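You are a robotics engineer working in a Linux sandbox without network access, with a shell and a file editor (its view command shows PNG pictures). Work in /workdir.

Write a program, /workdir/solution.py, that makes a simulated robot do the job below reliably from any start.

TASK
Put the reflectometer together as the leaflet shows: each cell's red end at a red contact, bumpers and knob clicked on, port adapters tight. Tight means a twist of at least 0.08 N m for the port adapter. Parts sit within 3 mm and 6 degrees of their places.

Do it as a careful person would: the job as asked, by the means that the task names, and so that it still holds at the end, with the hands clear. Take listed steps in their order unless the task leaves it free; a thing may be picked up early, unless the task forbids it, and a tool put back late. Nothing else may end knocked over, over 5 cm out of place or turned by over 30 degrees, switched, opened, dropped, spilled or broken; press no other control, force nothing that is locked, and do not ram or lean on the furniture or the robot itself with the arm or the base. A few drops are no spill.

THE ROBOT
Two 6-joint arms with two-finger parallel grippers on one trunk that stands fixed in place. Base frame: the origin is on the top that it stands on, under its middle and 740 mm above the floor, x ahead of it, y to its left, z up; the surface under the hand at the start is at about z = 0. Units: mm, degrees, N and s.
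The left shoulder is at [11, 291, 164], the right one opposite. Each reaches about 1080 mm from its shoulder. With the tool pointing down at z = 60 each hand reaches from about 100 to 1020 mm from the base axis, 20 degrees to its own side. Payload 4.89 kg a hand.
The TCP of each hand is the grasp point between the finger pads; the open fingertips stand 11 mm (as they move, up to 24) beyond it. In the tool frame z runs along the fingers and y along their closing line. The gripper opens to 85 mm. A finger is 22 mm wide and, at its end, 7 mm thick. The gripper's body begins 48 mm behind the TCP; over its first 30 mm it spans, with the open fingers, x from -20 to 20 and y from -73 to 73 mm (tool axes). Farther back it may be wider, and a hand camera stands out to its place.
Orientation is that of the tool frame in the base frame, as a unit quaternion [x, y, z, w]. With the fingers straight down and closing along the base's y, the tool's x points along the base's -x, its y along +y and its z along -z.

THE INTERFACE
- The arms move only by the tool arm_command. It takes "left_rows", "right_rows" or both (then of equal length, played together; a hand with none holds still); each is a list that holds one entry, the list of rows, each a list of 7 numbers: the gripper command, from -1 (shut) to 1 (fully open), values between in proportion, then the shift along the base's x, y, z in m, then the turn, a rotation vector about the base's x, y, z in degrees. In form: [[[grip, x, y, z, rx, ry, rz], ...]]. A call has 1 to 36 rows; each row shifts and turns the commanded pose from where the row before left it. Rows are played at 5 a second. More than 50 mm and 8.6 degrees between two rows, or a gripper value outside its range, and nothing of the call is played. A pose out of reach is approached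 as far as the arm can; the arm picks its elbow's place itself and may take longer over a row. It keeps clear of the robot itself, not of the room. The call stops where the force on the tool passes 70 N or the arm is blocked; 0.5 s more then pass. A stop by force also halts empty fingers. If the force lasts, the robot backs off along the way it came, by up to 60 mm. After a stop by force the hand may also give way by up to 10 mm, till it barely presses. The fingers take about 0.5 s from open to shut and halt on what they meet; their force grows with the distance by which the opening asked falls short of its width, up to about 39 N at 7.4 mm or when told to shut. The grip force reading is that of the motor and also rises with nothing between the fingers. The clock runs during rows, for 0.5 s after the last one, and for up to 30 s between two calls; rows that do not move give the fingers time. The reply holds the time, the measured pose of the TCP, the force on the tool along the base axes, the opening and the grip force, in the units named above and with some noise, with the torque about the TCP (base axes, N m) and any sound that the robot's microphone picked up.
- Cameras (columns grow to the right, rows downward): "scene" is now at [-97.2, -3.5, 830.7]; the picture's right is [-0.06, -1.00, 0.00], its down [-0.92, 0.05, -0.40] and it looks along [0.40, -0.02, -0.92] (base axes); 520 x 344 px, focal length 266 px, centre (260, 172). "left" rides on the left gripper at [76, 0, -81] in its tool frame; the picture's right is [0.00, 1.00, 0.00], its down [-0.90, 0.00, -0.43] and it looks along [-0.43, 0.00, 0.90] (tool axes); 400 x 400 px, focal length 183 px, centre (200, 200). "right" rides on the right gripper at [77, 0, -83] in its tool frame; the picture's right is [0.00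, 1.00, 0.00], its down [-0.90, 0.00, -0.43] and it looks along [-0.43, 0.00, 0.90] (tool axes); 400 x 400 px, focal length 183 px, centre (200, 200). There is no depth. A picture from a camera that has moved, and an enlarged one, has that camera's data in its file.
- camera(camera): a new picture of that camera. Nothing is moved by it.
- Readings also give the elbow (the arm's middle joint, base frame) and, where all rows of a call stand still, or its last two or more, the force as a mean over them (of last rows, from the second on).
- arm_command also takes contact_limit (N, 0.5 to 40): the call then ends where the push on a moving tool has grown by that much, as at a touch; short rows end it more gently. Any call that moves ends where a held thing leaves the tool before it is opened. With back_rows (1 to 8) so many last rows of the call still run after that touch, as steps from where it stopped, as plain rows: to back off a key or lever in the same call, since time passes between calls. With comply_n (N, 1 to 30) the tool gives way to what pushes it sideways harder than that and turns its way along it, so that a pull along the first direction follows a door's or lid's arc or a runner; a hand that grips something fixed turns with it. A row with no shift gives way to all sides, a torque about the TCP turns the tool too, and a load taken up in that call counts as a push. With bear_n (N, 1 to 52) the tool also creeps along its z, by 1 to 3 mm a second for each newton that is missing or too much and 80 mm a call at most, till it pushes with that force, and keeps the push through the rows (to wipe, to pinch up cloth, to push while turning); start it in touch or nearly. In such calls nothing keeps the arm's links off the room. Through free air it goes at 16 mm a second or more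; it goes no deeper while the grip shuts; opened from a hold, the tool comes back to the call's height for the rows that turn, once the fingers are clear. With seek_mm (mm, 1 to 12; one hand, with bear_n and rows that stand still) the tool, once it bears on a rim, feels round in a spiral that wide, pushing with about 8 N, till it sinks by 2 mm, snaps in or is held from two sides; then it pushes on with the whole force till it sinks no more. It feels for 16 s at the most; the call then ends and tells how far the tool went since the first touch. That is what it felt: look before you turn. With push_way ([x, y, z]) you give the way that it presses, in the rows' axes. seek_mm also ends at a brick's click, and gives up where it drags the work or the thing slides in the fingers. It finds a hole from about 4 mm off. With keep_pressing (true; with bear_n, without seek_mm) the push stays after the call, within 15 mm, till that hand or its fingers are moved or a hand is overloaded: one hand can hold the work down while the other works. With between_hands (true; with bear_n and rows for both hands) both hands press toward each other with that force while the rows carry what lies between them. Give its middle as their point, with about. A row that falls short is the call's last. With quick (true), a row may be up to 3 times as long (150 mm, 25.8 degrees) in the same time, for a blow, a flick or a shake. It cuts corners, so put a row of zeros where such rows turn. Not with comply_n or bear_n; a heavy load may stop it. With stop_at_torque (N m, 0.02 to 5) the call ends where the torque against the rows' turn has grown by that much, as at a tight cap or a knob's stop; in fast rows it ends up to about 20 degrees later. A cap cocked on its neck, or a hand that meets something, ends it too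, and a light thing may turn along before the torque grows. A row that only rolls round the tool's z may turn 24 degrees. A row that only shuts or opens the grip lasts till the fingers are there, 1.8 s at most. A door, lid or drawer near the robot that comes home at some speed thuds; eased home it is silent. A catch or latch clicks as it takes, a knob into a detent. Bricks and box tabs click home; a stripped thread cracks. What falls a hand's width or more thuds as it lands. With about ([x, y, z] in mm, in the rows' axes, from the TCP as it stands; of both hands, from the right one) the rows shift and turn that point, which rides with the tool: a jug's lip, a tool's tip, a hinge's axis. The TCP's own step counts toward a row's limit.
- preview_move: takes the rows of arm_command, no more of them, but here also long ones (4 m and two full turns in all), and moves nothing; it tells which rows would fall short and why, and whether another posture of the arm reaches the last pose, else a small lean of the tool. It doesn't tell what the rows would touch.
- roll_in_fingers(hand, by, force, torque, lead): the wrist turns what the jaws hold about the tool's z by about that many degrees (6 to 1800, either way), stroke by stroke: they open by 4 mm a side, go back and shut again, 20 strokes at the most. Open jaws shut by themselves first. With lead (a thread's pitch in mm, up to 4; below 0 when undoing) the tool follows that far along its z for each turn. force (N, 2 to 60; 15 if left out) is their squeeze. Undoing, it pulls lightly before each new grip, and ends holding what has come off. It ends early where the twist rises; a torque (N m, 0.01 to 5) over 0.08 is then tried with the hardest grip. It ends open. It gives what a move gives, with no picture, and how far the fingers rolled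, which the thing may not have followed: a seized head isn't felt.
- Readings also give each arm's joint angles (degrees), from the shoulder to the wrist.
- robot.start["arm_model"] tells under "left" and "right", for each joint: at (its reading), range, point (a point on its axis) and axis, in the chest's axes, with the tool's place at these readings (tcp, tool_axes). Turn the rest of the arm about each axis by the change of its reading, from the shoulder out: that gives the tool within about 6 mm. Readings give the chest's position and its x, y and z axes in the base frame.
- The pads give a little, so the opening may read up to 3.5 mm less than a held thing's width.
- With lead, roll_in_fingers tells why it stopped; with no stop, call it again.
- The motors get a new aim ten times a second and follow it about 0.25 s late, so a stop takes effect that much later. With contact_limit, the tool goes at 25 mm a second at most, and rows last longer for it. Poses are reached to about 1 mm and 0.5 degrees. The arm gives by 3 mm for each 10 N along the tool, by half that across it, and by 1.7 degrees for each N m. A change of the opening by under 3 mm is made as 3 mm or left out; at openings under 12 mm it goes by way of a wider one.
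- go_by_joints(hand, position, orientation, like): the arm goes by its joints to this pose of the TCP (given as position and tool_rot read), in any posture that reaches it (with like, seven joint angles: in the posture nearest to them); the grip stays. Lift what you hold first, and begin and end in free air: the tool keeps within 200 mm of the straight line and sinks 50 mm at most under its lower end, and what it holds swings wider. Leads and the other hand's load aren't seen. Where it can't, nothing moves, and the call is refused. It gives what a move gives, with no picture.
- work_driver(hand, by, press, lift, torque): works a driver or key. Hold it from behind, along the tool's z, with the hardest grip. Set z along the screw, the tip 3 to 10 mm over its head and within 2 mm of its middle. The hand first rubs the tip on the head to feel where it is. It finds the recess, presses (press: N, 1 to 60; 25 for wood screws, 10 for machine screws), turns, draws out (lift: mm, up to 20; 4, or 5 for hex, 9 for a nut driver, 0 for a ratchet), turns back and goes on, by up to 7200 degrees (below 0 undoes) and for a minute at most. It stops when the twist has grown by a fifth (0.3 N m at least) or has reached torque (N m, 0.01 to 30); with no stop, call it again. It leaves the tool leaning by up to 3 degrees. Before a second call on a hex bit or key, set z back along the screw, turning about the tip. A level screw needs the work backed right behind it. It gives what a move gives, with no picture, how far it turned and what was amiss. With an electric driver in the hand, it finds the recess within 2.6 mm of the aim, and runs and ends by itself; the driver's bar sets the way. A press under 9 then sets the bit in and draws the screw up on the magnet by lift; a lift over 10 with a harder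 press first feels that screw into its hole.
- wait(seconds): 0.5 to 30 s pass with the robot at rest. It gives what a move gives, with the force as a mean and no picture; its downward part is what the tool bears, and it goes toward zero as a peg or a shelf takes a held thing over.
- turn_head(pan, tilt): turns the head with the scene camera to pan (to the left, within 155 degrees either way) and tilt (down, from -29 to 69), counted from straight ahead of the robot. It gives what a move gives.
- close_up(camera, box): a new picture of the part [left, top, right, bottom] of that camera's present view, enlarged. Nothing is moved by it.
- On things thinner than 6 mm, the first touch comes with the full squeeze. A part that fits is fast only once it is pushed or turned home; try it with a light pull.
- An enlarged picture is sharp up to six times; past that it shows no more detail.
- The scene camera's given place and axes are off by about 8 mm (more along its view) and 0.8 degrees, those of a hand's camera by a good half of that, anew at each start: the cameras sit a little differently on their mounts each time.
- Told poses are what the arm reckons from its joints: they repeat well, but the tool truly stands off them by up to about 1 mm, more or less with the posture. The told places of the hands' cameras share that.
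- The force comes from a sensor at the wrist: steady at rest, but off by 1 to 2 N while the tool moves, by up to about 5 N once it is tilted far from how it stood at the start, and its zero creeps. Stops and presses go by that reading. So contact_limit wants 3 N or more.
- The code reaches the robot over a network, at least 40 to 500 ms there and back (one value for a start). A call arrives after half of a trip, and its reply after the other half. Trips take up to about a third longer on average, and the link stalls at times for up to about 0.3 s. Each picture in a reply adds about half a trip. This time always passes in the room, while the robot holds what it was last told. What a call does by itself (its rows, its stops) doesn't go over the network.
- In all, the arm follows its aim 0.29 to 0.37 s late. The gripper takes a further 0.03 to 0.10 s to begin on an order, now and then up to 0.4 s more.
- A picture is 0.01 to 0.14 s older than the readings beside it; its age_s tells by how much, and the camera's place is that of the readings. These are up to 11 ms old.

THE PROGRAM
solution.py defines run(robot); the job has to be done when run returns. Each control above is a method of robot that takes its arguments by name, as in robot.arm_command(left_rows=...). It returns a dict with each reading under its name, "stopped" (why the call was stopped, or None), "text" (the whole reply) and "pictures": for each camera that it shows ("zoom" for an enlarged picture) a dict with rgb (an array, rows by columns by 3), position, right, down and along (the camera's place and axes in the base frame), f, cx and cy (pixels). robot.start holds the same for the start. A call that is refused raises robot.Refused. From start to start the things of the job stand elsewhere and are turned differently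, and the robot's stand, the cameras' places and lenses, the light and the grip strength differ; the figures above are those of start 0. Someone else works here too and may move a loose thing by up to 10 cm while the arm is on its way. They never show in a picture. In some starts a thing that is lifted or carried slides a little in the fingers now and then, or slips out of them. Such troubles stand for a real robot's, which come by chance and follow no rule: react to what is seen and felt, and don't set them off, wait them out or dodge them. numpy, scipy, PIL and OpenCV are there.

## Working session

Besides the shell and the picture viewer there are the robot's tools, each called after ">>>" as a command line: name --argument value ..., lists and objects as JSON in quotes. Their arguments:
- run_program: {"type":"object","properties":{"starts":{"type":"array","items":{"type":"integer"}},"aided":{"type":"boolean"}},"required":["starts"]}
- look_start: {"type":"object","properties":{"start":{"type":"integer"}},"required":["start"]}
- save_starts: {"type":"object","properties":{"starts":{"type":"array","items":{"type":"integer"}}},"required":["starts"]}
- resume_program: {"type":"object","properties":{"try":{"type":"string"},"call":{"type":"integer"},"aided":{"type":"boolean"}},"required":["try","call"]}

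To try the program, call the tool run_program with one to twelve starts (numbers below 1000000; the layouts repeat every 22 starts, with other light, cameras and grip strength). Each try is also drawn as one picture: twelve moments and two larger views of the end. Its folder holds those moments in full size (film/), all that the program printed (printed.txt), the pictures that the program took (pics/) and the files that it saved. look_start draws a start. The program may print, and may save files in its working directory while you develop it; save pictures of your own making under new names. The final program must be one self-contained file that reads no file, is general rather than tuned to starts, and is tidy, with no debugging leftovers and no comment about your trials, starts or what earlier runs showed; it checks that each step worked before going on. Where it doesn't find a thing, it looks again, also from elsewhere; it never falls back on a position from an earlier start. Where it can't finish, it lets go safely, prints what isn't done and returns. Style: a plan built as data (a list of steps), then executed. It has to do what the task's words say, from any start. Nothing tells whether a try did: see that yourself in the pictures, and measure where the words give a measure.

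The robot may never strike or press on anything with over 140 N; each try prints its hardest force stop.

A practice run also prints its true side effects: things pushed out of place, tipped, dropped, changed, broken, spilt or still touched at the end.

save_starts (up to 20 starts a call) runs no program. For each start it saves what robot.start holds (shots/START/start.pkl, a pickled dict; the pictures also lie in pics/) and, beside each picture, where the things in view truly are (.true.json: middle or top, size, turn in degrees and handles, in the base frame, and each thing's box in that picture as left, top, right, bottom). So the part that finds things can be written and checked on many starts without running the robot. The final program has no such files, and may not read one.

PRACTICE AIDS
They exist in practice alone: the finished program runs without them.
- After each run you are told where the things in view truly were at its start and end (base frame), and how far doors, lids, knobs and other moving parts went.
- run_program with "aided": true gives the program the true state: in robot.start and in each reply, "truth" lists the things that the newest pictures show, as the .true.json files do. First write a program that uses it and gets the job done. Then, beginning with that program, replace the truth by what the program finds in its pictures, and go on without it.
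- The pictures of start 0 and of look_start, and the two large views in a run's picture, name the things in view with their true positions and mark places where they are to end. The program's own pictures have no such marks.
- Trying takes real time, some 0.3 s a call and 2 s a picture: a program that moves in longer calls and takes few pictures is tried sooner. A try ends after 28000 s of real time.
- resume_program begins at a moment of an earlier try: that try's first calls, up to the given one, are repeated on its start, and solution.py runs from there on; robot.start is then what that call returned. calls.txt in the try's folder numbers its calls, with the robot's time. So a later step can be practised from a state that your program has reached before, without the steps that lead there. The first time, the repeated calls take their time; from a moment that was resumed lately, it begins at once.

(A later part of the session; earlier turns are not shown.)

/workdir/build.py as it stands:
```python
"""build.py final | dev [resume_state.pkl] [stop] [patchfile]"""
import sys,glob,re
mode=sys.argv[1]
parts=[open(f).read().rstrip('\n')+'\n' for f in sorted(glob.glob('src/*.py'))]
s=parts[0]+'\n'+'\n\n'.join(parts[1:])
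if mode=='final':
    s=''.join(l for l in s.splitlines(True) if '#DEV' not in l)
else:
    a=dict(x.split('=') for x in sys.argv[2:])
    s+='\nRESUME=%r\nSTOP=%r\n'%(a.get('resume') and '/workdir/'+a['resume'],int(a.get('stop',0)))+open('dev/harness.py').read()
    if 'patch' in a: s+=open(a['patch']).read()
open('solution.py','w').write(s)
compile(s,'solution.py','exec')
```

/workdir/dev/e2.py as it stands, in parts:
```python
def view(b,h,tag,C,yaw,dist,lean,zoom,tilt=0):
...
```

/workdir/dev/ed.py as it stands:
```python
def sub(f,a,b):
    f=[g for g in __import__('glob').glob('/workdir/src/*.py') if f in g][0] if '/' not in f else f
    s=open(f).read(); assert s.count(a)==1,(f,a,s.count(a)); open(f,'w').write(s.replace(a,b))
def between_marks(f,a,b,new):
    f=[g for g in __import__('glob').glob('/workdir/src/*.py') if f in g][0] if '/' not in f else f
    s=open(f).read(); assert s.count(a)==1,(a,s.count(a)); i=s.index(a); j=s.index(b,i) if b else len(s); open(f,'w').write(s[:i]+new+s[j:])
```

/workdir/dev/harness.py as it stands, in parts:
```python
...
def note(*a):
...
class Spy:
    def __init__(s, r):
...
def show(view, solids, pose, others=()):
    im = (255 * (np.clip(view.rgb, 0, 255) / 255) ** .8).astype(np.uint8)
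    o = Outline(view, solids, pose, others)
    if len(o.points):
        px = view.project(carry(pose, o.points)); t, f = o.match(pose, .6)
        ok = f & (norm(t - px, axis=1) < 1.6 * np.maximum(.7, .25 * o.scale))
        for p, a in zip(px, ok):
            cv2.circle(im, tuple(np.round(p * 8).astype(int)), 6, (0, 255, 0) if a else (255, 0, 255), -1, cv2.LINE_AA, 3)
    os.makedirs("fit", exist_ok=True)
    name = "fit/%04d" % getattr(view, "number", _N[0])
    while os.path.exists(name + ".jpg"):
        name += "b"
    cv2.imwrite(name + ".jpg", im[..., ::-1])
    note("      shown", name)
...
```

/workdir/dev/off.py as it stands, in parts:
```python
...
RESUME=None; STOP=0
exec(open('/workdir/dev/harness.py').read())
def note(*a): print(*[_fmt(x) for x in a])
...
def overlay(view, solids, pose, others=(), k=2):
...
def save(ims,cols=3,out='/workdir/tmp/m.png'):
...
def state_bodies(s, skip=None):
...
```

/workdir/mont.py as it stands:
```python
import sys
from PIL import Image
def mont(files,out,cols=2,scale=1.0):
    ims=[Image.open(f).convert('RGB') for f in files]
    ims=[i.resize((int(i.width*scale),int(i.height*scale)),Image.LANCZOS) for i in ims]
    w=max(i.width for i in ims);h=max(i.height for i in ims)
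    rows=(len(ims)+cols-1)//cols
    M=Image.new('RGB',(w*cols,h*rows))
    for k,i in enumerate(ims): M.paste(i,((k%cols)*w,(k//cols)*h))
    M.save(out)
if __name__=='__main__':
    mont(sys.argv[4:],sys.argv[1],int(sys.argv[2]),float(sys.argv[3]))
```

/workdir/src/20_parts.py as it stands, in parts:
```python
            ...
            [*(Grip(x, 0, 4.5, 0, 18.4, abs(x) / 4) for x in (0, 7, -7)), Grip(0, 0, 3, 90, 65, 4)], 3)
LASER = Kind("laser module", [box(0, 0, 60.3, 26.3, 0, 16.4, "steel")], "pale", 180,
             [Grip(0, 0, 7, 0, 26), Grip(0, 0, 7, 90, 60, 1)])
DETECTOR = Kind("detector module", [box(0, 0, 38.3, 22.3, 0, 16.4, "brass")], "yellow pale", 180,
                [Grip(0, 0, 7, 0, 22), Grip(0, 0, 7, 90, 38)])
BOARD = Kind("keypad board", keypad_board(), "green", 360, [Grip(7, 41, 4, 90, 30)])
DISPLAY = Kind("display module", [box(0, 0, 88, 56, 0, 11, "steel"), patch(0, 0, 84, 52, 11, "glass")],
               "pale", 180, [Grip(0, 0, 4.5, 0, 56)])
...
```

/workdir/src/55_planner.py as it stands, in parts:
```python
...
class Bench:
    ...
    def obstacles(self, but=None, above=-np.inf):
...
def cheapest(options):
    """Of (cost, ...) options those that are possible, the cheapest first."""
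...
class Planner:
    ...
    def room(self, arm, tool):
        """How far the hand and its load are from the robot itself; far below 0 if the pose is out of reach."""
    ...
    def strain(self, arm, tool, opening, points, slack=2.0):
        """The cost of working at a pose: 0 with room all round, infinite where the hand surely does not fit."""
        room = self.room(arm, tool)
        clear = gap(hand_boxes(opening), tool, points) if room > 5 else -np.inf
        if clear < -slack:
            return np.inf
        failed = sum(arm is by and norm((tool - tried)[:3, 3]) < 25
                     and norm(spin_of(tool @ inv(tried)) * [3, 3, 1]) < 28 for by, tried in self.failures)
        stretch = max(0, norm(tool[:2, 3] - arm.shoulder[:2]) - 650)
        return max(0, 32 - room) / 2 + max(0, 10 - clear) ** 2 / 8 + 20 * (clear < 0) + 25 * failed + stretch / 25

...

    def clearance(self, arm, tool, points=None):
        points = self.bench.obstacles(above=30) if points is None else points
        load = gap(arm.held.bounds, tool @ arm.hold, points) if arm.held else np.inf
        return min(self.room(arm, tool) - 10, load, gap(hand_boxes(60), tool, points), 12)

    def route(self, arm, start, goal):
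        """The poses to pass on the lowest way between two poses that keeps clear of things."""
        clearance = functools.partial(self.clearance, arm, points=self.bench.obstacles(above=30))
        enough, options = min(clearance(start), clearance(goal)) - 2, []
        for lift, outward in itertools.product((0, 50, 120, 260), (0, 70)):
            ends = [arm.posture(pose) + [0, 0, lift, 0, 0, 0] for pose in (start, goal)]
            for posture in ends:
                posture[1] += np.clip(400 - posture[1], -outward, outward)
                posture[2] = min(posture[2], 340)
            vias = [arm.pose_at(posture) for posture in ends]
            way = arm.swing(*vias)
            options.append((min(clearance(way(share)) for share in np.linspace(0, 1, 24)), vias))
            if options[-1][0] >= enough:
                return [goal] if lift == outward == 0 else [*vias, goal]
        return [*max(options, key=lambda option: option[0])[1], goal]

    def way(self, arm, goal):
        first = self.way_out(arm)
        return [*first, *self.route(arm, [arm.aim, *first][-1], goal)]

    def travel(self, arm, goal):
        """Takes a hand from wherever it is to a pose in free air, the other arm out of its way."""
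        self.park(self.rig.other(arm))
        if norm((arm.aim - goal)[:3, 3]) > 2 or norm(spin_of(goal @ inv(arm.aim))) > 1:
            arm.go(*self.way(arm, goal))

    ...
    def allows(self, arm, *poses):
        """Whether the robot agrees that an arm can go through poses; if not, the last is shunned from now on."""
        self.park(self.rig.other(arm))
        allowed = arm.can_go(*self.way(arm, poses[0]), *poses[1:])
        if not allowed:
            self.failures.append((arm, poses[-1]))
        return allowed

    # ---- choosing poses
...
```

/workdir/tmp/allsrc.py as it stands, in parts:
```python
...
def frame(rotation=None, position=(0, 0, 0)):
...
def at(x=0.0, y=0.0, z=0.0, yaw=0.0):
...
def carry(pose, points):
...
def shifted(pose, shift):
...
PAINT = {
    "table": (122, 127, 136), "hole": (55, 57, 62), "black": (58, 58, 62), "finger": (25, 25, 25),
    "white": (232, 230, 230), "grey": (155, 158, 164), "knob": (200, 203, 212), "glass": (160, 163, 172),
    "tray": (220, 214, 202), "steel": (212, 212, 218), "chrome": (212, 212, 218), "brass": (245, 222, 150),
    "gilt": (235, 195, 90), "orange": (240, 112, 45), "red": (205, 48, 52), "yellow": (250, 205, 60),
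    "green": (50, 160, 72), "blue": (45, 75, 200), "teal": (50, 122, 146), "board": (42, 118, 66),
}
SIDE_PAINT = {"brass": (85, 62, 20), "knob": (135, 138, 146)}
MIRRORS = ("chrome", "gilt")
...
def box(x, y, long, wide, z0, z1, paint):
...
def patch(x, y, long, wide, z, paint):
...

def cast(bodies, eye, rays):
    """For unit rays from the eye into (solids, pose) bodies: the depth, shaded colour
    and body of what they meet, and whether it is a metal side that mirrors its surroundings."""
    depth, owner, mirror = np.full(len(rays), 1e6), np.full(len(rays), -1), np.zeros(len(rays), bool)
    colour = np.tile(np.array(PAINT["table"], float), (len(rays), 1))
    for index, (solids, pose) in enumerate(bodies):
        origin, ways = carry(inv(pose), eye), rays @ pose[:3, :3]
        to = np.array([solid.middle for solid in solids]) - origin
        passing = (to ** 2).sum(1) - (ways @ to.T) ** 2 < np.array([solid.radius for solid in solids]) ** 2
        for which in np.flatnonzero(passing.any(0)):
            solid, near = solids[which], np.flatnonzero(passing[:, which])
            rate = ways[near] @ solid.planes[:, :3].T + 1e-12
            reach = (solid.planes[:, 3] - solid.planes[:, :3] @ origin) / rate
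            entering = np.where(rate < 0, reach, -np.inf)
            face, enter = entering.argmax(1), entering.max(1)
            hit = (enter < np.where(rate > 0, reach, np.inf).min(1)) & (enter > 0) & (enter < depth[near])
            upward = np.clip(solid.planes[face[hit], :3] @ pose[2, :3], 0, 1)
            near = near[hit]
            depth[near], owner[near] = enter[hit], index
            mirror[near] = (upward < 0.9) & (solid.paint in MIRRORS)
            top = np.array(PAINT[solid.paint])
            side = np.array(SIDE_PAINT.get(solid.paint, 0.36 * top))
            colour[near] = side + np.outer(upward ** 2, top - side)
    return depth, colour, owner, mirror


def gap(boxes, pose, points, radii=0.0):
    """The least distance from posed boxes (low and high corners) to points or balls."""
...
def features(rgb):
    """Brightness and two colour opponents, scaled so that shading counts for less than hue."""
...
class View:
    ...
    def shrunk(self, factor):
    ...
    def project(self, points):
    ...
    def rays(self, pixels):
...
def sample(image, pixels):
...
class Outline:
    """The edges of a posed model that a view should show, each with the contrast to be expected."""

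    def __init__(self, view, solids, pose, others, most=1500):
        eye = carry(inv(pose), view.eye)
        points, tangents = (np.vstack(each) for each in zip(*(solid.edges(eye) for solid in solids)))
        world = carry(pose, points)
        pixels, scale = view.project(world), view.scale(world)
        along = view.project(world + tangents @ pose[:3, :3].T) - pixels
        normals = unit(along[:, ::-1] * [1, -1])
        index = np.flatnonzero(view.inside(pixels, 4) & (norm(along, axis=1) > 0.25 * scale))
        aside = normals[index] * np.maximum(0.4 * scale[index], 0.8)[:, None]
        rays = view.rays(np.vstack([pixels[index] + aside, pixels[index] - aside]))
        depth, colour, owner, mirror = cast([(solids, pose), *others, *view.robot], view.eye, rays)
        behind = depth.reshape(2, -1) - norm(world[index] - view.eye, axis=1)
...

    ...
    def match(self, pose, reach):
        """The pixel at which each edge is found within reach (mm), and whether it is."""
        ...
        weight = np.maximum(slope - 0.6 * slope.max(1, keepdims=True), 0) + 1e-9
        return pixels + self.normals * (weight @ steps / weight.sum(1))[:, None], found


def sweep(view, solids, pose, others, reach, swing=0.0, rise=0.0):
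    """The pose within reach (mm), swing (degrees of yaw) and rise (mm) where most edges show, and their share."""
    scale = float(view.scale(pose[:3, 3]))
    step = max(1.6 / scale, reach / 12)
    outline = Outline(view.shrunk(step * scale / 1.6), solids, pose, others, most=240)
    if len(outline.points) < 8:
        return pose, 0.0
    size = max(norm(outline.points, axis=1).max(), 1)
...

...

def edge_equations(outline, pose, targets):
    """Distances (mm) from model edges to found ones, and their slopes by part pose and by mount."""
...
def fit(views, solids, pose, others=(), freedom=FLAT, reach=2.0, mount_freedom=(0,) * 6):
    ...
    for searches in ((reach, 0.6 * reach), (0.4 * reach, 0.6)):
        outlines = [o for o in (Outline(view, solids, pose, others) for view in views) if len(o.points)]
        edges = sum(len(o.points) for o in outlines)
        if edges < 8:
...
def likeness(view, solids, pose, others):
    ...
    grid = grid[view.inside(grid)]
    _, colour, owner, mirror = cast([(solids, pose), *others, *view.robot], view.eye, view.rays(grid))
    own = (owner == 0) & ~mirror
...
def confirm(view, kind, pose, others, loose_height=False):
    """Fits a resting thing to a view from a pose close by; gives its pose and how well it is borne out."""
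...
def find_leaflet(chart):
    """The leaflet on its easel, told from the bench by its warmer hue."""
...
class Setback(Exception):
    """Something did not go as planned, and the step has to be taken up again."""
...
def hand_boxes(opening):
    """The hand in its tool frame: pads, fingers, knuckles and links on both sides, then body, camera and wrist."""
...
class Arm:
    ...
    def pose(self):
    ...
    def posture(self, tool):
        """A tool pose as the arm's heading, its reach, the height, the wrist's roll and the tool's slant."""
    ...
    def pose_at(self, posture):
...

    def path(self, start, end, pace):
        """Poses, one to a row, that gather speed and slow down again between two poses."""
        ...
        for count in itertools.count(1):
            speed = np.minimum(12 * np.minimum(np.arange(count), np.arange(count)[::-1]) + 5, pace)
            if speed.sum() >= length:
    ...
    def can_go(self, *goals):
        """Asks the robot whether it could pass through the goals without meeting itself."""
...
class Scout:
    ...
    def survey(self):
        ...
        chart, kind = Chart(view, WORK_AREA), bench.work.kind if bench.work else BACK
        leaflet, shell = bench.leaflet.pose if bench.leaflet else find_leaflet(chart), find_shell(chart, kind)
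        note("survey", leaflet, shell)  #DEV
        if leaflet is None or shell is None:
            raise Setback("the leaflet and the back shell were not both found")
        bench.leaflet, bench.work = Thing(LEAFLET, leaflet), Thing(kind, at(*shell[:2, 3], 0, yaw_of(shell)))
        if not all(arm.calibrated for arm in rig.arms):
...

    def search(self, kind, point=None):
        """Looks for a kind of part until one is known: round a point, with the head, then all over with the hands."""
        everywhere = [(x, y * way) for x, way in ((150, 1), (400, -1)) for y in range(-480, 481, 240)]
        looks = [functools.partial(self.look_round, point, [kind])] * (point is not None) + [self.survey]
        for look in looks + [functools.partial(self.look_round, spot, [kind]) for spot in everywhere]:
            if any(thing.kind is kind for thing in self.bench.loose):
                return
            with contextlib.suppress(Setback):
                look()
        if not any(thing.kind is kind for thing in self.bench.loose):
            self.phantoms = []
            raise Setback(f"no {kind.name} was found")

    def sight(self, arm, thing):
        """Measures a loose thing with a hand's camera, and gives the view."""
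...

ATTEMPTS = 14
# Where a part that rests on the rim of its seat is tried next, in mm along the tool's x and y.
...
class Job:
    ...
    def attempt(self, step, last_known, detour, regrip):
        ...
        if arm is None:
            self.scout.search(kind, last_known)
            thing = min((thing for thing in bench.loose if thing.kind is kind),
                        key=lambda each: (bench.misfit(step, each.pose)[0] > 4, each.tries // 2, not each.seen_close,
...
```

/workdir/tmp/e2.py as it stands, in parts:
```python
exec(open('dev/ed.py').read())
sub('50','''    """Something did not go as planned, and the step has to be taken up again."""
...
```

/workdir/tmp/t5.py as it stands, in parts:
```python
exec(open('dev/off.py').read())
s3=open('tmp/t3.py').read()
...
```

```bash
cd /workdir && python3 mont.py tmp/m.png 3 1 runs/017_start1/fit/0098.jpg runs/017_start5/fit/0282.jpg runs/017_start24/fit/0098.jpg
```

```text
(no output)
```

View /workdir/tmp/m.png

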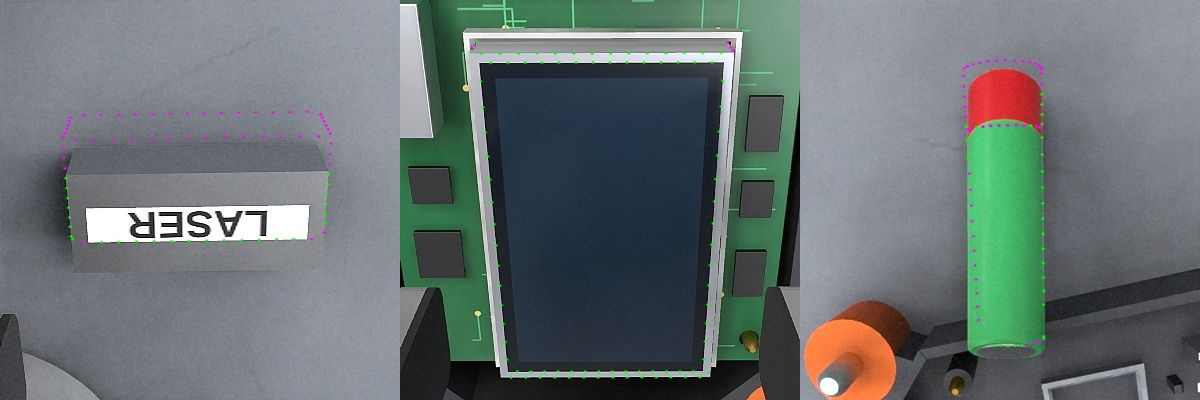

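```bash
cd /workdir && cat > pics <<'EOF'
#!/bin/bash
# pics 'runglob' 'pattern' cols scale [max]
fs=""
for d in $(ls -d /workdir/runs/$1*); do for n in $(grep -A1 -E "$2" $d/log.txt | grep -o "fit/[0-9b]*" | head -${5:-99}); do fs="$fs $d/$n.jpg"; done; done
echo $fs | sed 's#/workdir/runs/##g; s#/fit/#:#g; s#.jpg##g; s#_start#s#g'
python3 /workdir/mont.py /workdir/tmp/m.png $3 $4 $fs
EOF
chmod +x pics; ./pics '0[01][7-9]' '(sighted|in hand|again|inspect) detector' 6 0.5 4
```

```text
bash: pics: Is a directory
bash: ./pics: Is a directory
```

View /workdir/tmp/m.png

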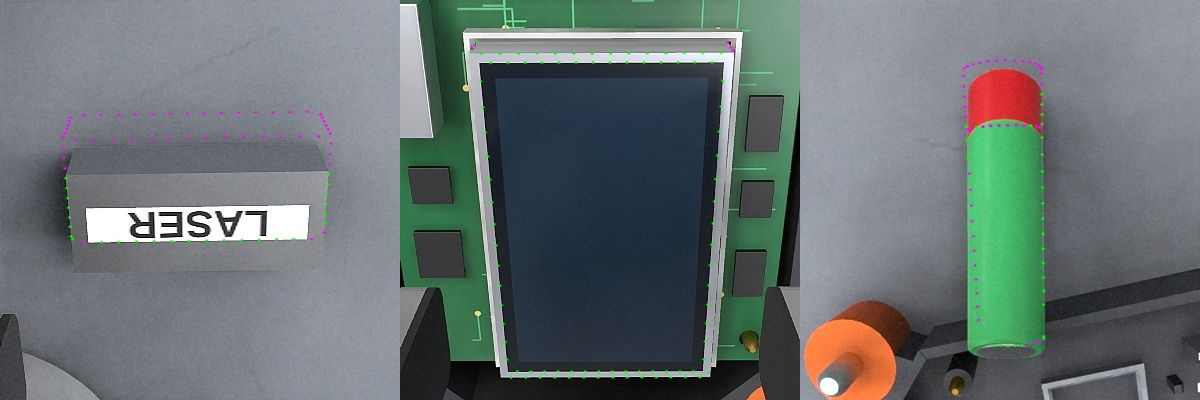

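```bash
cd /workdir && cat > pix <<'EOF'
#!/bin/bash
# pix 'runglob' 'pattern' cols scale [max]
fs=""; rm -f /workdir/tmp/m.png
for d in $(ls -d /workdir/runs/$1*); do for n in $(grep -A1 -E "$2" $d/log.txt | grep -o "fit/[0-9b]*" | head -${5:-99}); do fs="$fs $d/$n.jpg"; done; done
echo $fs | sed 's#/workdir/runs/##g; s#/fit/#:#g; s#.jpg##g; s#_start#s#g'
python3 /workdir/mont.py /workdir/tmp/m.png $3 $4 $fs
EOF
chmod +x pix; ./pix '0[01][7-9]' '(sighted|in hand|again|inspect) (detector|laser)' 8 0.4 7 2>&1 | tail -1
```

```text
008s24:0080 008s24:0085 008s24:0096 008s24:0099 008s24:0104 008s24:0115 017s1:0098 017s1:0104 017s1:0166 017s1:0172 017s1:0232 017s1:0238 017s1:0300 017s26:0106 017s26:0109 017s26:0116 017s26:0120 017s26:0124 017s26:0129 017s26:0135 017s5:0099 017s5:0102 017s5:0109 017s5:0114 017s5:0118 017s5:0121 017s5:0124
```

View /workdir/tmp/m.png

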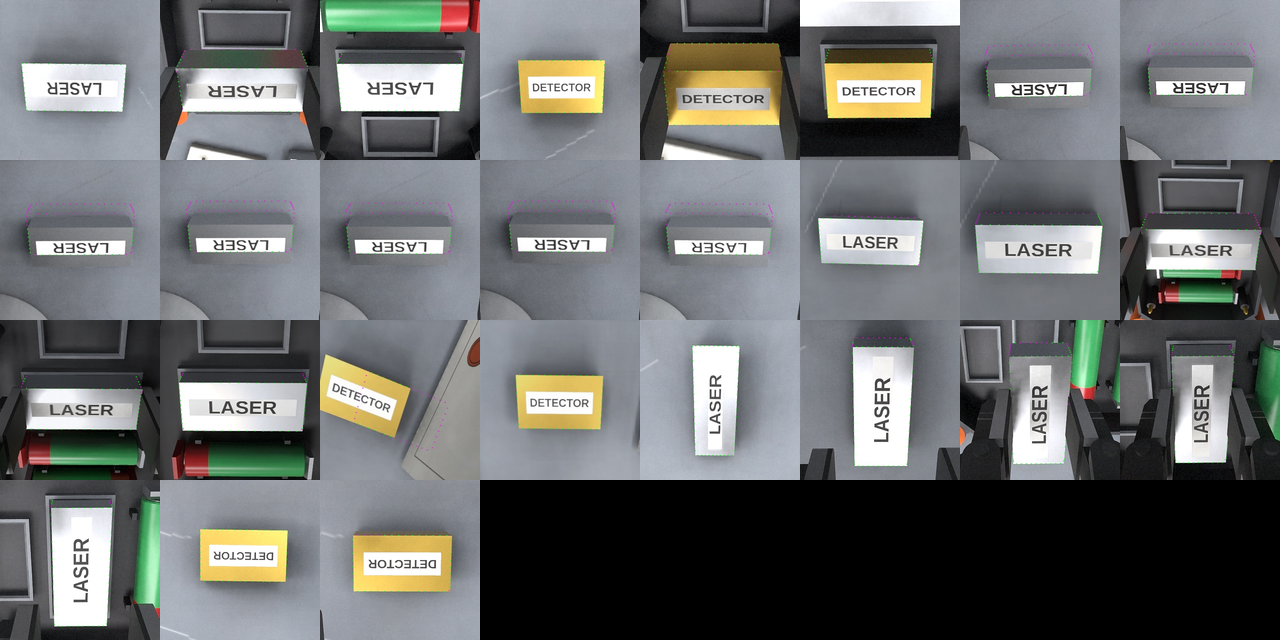

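```bash
cd /workdir && cat > tmp/e4.py <<'EOF'
exec(open('dev/ed.py').read())
sub('10','''SIDE_PAINT = {"brass": (85, 62, 20),''','''DULL = {**PAINT, "steel": (118, 119, 124), "glass": (42, 52, 68)}
SIDE_PAINT = {"steel": (77, 77, 81), "brass": (85, 62, 20),''')
sub('10','"brass": (245, 222, 150),','"brass": (242, 212, 120),')
sub('10','def cast(bodies, eye, rays):','''def palettes(solids):
    """The colours that a thing may show: bare steel and glass either glare or mirror something dark."""
    return (PAINT, DULL) if solids[0].paint == "steel" else (PAINT,)


def cast(bodies, eye, rays, palette=PAINT):''')
sub('10','top = np.array(PAINT[solid.paint])','top = np.array((PAINT if index else palette)[solid.paint])')
sub('30','def __init__(self, view, solids, pose, others, most=1500):','def __init__(self, view, solids, pose, others, palette=PAINT, most=1500):')
sub('30','*others, *view.robot], view.eye, rays)','*others, *view.robot], view.eye, rays, palette)')
between_marks('30','    outline = Outline(view.shrunk(step','def edge_equations','''    small, size = view.shrunk(step * scale / 1.6), max(norm(solid.points, axis=1).max() for solid in solids)
    toward = (view.eye - pose[:3, 3]) / max(view.eye[2] - pose[2, 3], 50)

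    def steps(limit, stride):
        return np.arange(-int(limit / stride), int(limit / stride) + 1) * stride

    shifts = np.array([(x, y, 0) for x in steps(reach, step) for y in steps(reach, step)
                       if math.hypot(x, y) <= reach + step / 2])
    outlines = [Outline(small, solids, pose, others, palette, 240) for palette in palettes(solids)]
    best, most = pose, 0.0
    for outline, lift, yaw in itertools.product([each for each in outlines if len(each.points) >= 8],
                                                steps(rise, 1.3 * step / size * (view.eye[2] - pose[2, 3])),
                                                steps(swing, math.degrees(1.3 * step / size))):
        trial = frame(at(yaw=yaw) @ pose, pose[:3, 3] + lift * toward)
        response = outline.response(small.project(carry(trial, outline.points)[:, None] + shifts),
                                    outline.normals[:, None])
        merit = outline.strength @ np.clip(response, -0.15, 0.7) / outline.strength.sum() / 0.7
        if merit.max() > most:
            best, most = shifted(trial, shifts[merit.argmax()]), merit.max()
    return best, most


''')
sub('30','''        return pixels + self.normals * (weight @ steps / weight.sum(1))[:, None], found
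''','''        return pixels + self.normals * (weight @ steps / weight.sum(1))[:, None], found

    def share_found(self, pose, reach):
        return self.strength @ self.match(pose, reach)[1] / self.strength.sum() if len(self.points) else 0.0


def likeliest_outline(view, solids, pose, others, reach):
    outlines = [Outline(view, solids, pose, others, palette) for palette in palettes(solids)]
    return max(outlines, key=lambda each: each.share_found(pose, reach)) if outlines[1:] else outlines[0]
''')
sub('30','''        outlines = [o for o in (Outline(view, solids, pose, others) for view in views) if len(o.points)]
''','''        outlines = [likeliest_outline(view, solids, pose, others, searches[0]) for view in views]
        outlines = [o for o in outlines if len(o.points)]
''')
between_marks('30','    _, colour, owner, mirror = cast([(solids, pose), *others, *view.robot], view.eye, view.rays(grid))',None,'''    shares = [0.0]
    for palette in palettes(solids):
        _, colour, owner, mirror = cast([(solids, pose), *others, *view.robot], view.eye, view.rays(grid), palette)
        own = (owner == 0) & ~mirror
        if own.sum() >= 20:
            seen, due = sample(view.traits, grid[None, own])[0, :, 1:], features(colour[own])[:, 1:]
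            shares.append(np.mean(norm(seen - due, axis=1) < 0.16 + np.minimum(0.7 * norm(due, axis=1), 0.3)))
    return float(max(shares))
''')
sub('20','''[box(0, 0, 60.3, 26.3, 0, 16.4, "steel")], "pale", 180,
             [''','''[box(0, 0, 60.3, 26.3, 0, 16.4, "steel"), patch(0, 0, 52, 10, 16.4, "white")],
             "pale", 180, [''')
sub('20','''[box(0, 0, 38.3, 22.3, 0, 16.4, "brass")], "yellow pale", 180,
                [''','''[box(0, 0, 38.3, 22.3, 0, 16.4, "brass"), patch(0, 0, 30, 10, 16.4, "white")],
                "yellow pale", 180, [''')
between_marks('55','    def clearance(self','    def way(self','''    def clearance(self, arm, tool, points=None):
        """How far, up to 20 mm, the hand and its load are from everything high enough to be met on the way."""
        points = self.bench.obstacles(above=30) if points is None else points
        points = points[norm(points[:, :2] - tool[:2, 3], axis=1) < 240]
        load = gap(arm.held.bounds, tool @ arm.hold, points) + 6 if arm.held else np.inf
        return min(self.room(arm, tool) - 5, load, gap(hand_boxes(60), tool, points), 20)

    def is_free(self, arm, poses):
        """Whether a way through poses keeps its distance, or at least gains it from either end."""
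        points, tools = self.bench.obstacles(above=30), poses[:1]
        for ends in zip(poses, poses[1:]):
            tools += arm.path(*ends, 40, 40)
        first, last = (self.clearance(arm, tool, points) for tool in (tools[0], tools[-1]))
        return all(self.clearance(arm, tools[i], points) >= min(first + i - 4, last + len(tools) - i - 5, 14)
                   for i in sorted(range(len(tools)), key=lambda index: index % 5))

    def route(self, arm, start, goal):
        """The poses to pass on a short way between two poses that keeps clear of everything."""
        ends, options = np.array([arm.posture(start), arm.posture(goal)]), [(0, [])]
        for lift, reach, roll in itertools.product((0, 50, 120, 260), (None, 520, 440, 380, 320), ((0, 1), (0, 0), (1, 1))):
            vias = ends + [0, 0, lift, 0, 0, 0]
            vias[:, 1], vias[:, 2], vias[:, 3] = reach or vias[:, 1], np.minimum(vias[:, 2], 340), ends[roll, 3]
            legs = np.diff([ends[0], *vias, ends[1]], axis=0) * [8, 1, 1, 4, 0, 0]
            options.append((norm(legs, axis=1).sum(), [arm.pose_at(posture) for posture in vias]))
        for _, vias in cheapest(options):
            if self.is_free(arm, [start, *vias, goal]):
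                return [*vias, goal]
        raise Setback(f"the {arm.name} arm has no free way")

''')
sub('55','''        allowed = arm.can_go(*self.way(arm, poses[0]), *poses[1:])
        if not allowed:
            self.failures.append((arm, poses[-1]))
        return allowed
''','''        with contextlib.suppress(Setback):
            if arm.can_go(*self.way(arm, poses[0]), *poses[1:]):
                return True
        note("not allowed", arm.name, poses[-1])  #DEV
        self.failures.append((arm, poses[-1]))
        return False
''')
sub('55','''arm.shoulder[:2]) - 650)''','''arm.shoulder[:2]) - 600)''')
sub('55','stretch / 25','stretch / 20')
sub('50','def path(self, start, end, pace):','def path(self, start, end, pace, first=5):')
sub('50','[::-1]) + 5, pace)','[::-1]) + first, pace)')
sub('58','''bench.leaflet.pose if bench.leaflet else find_leaflet(chart), find''','''find_leaflet(chart), find''')
sub('58','''        note("survey", leaflet, shell)  #DEV
''','''        note("survey", leaflet, shell)  #DEV
        if bench.leaflet and (leaflet is None or norm((leaflet - bench.leaflet.pose)[:3, 3]) < 10):
            leaflet = bench.leaflet.pose
''')
sub('dev/harness.py','o = Outline(view, solids, pose, others)','o = likeliest_outline(view, solids, pose, others, 0.8)')
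sub('dev/off.py','''    o = Outline(view, solids, pose, others)
    if len''','''    o = likeliest_outline(view, solids, pose, others, 0.8)
    if len''')
EOF
python3 tmp/e4.py && cat > tmp/t6.py <<'EOF'
exec(open('dev/off.py').read())
ims=[]
for f,k,p in [('017_start1/rec/0098',LASER,at(116.9,-18,0,118.4)),('017_start1/rec/0166',LASER,at(116.9,-18,0,118.4)),('017_start26/rec/0106',LASER,at(164,-263,0,11)),('017_start26/rec/0135',DETECTOR,at(363,-214,0,11)),('017_start5/rec/0124',DETECTOR,at(293,-367,0,108)),('017_start5/rec/0282',DISPLAY,at(306,54.5,26,88.5))]:
    v,d=load('runs/%s.pkl'%f);o=state_bodies(d['state'],p)
    q,_=sweep(v,k.solids,p,o,14,5);q,m=confirm(v,k,q,o);note(f,q,m);ims.append(overlay(v,k.solids,q,o,1))
save(ims)
EOF
python3 tmp/t6.py
```

```text
017_start1/rec/0098 <115.58 -17.36 0.00 y118.64 t0.00> 0.50
017_start1/rec/0166 <115.22 -17.47 0.00 y118.09 t0.00> 0.65
017_start26/rec/0106 <159.56 -263.97 0.00 y10.87 t0.00> 0.76
017_start26/rec/0135 <361.89 -213.62 0.00 y11.64 t0.00> 0.74
017_start5/rec/0124 <293.09 -366.86 0.00 y108.64 t0.00> 0.72
017_start5/rec/0282 <306.31 54.50 26.00 y88.50 t0.00> 0.88
```

View /workdir/tmp/m.png

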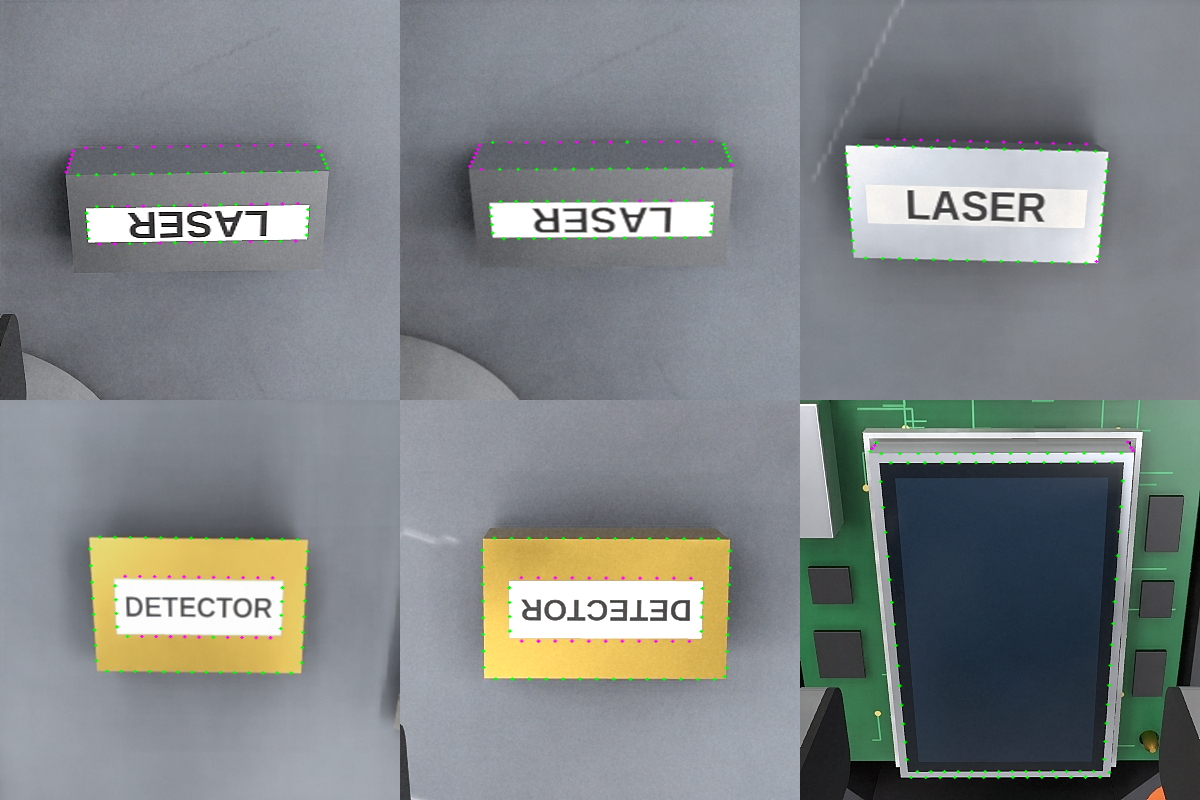

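```bash
cd /workdir && cat > tmp/e5.py <<'EOF'
exec(open('dev/ed.py').read())
sub('20','52, 10, 16.4','52, 9, 16.4');sub('20','30, 10, 16.4','30, 9, 16.4')
between_marks('58','    def search(self','    def sight(self','''    def search(self, kind, point=None):
        """Looks for one more of a kind of part: round a point, with the head, then all over with the hands."""
        everywhere = [(x, y * way) for x, way in ((150, 1), (400, -1)) for y in range(-480, 481, 240)]
        looks = [functools.partial(self.look_round, point, [kind])] * (point is not None) + [self.survey]
        missing = self.bench.missing(kind)
        for look in looks + [functools.partial(self.look_round, spot, [kind]) for spot in everywhere]:
            with contextlib.suppress(Setback):
                look()
            if self.bench.missing(kind) < missing:
                return
        self.phantoms = []
        raise Setback(f"no {kind.name} was found")

''')
sub('60','''            self.scout.search(kind, last_known)
''','''            if last_known is not None or not any(thing.kind is kind for thing in bench.loose):
                self.scout.search(kind, last_known)
''')
sub('60','ATTEMPTS = 14','ATTEMPTS = 6')
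EOF
python3 tmp/e5.py && python3 build.py dev && python3 tmp/t5.py "[26]"
```

```text
26 12s front @267,369 l l25 D c22
```

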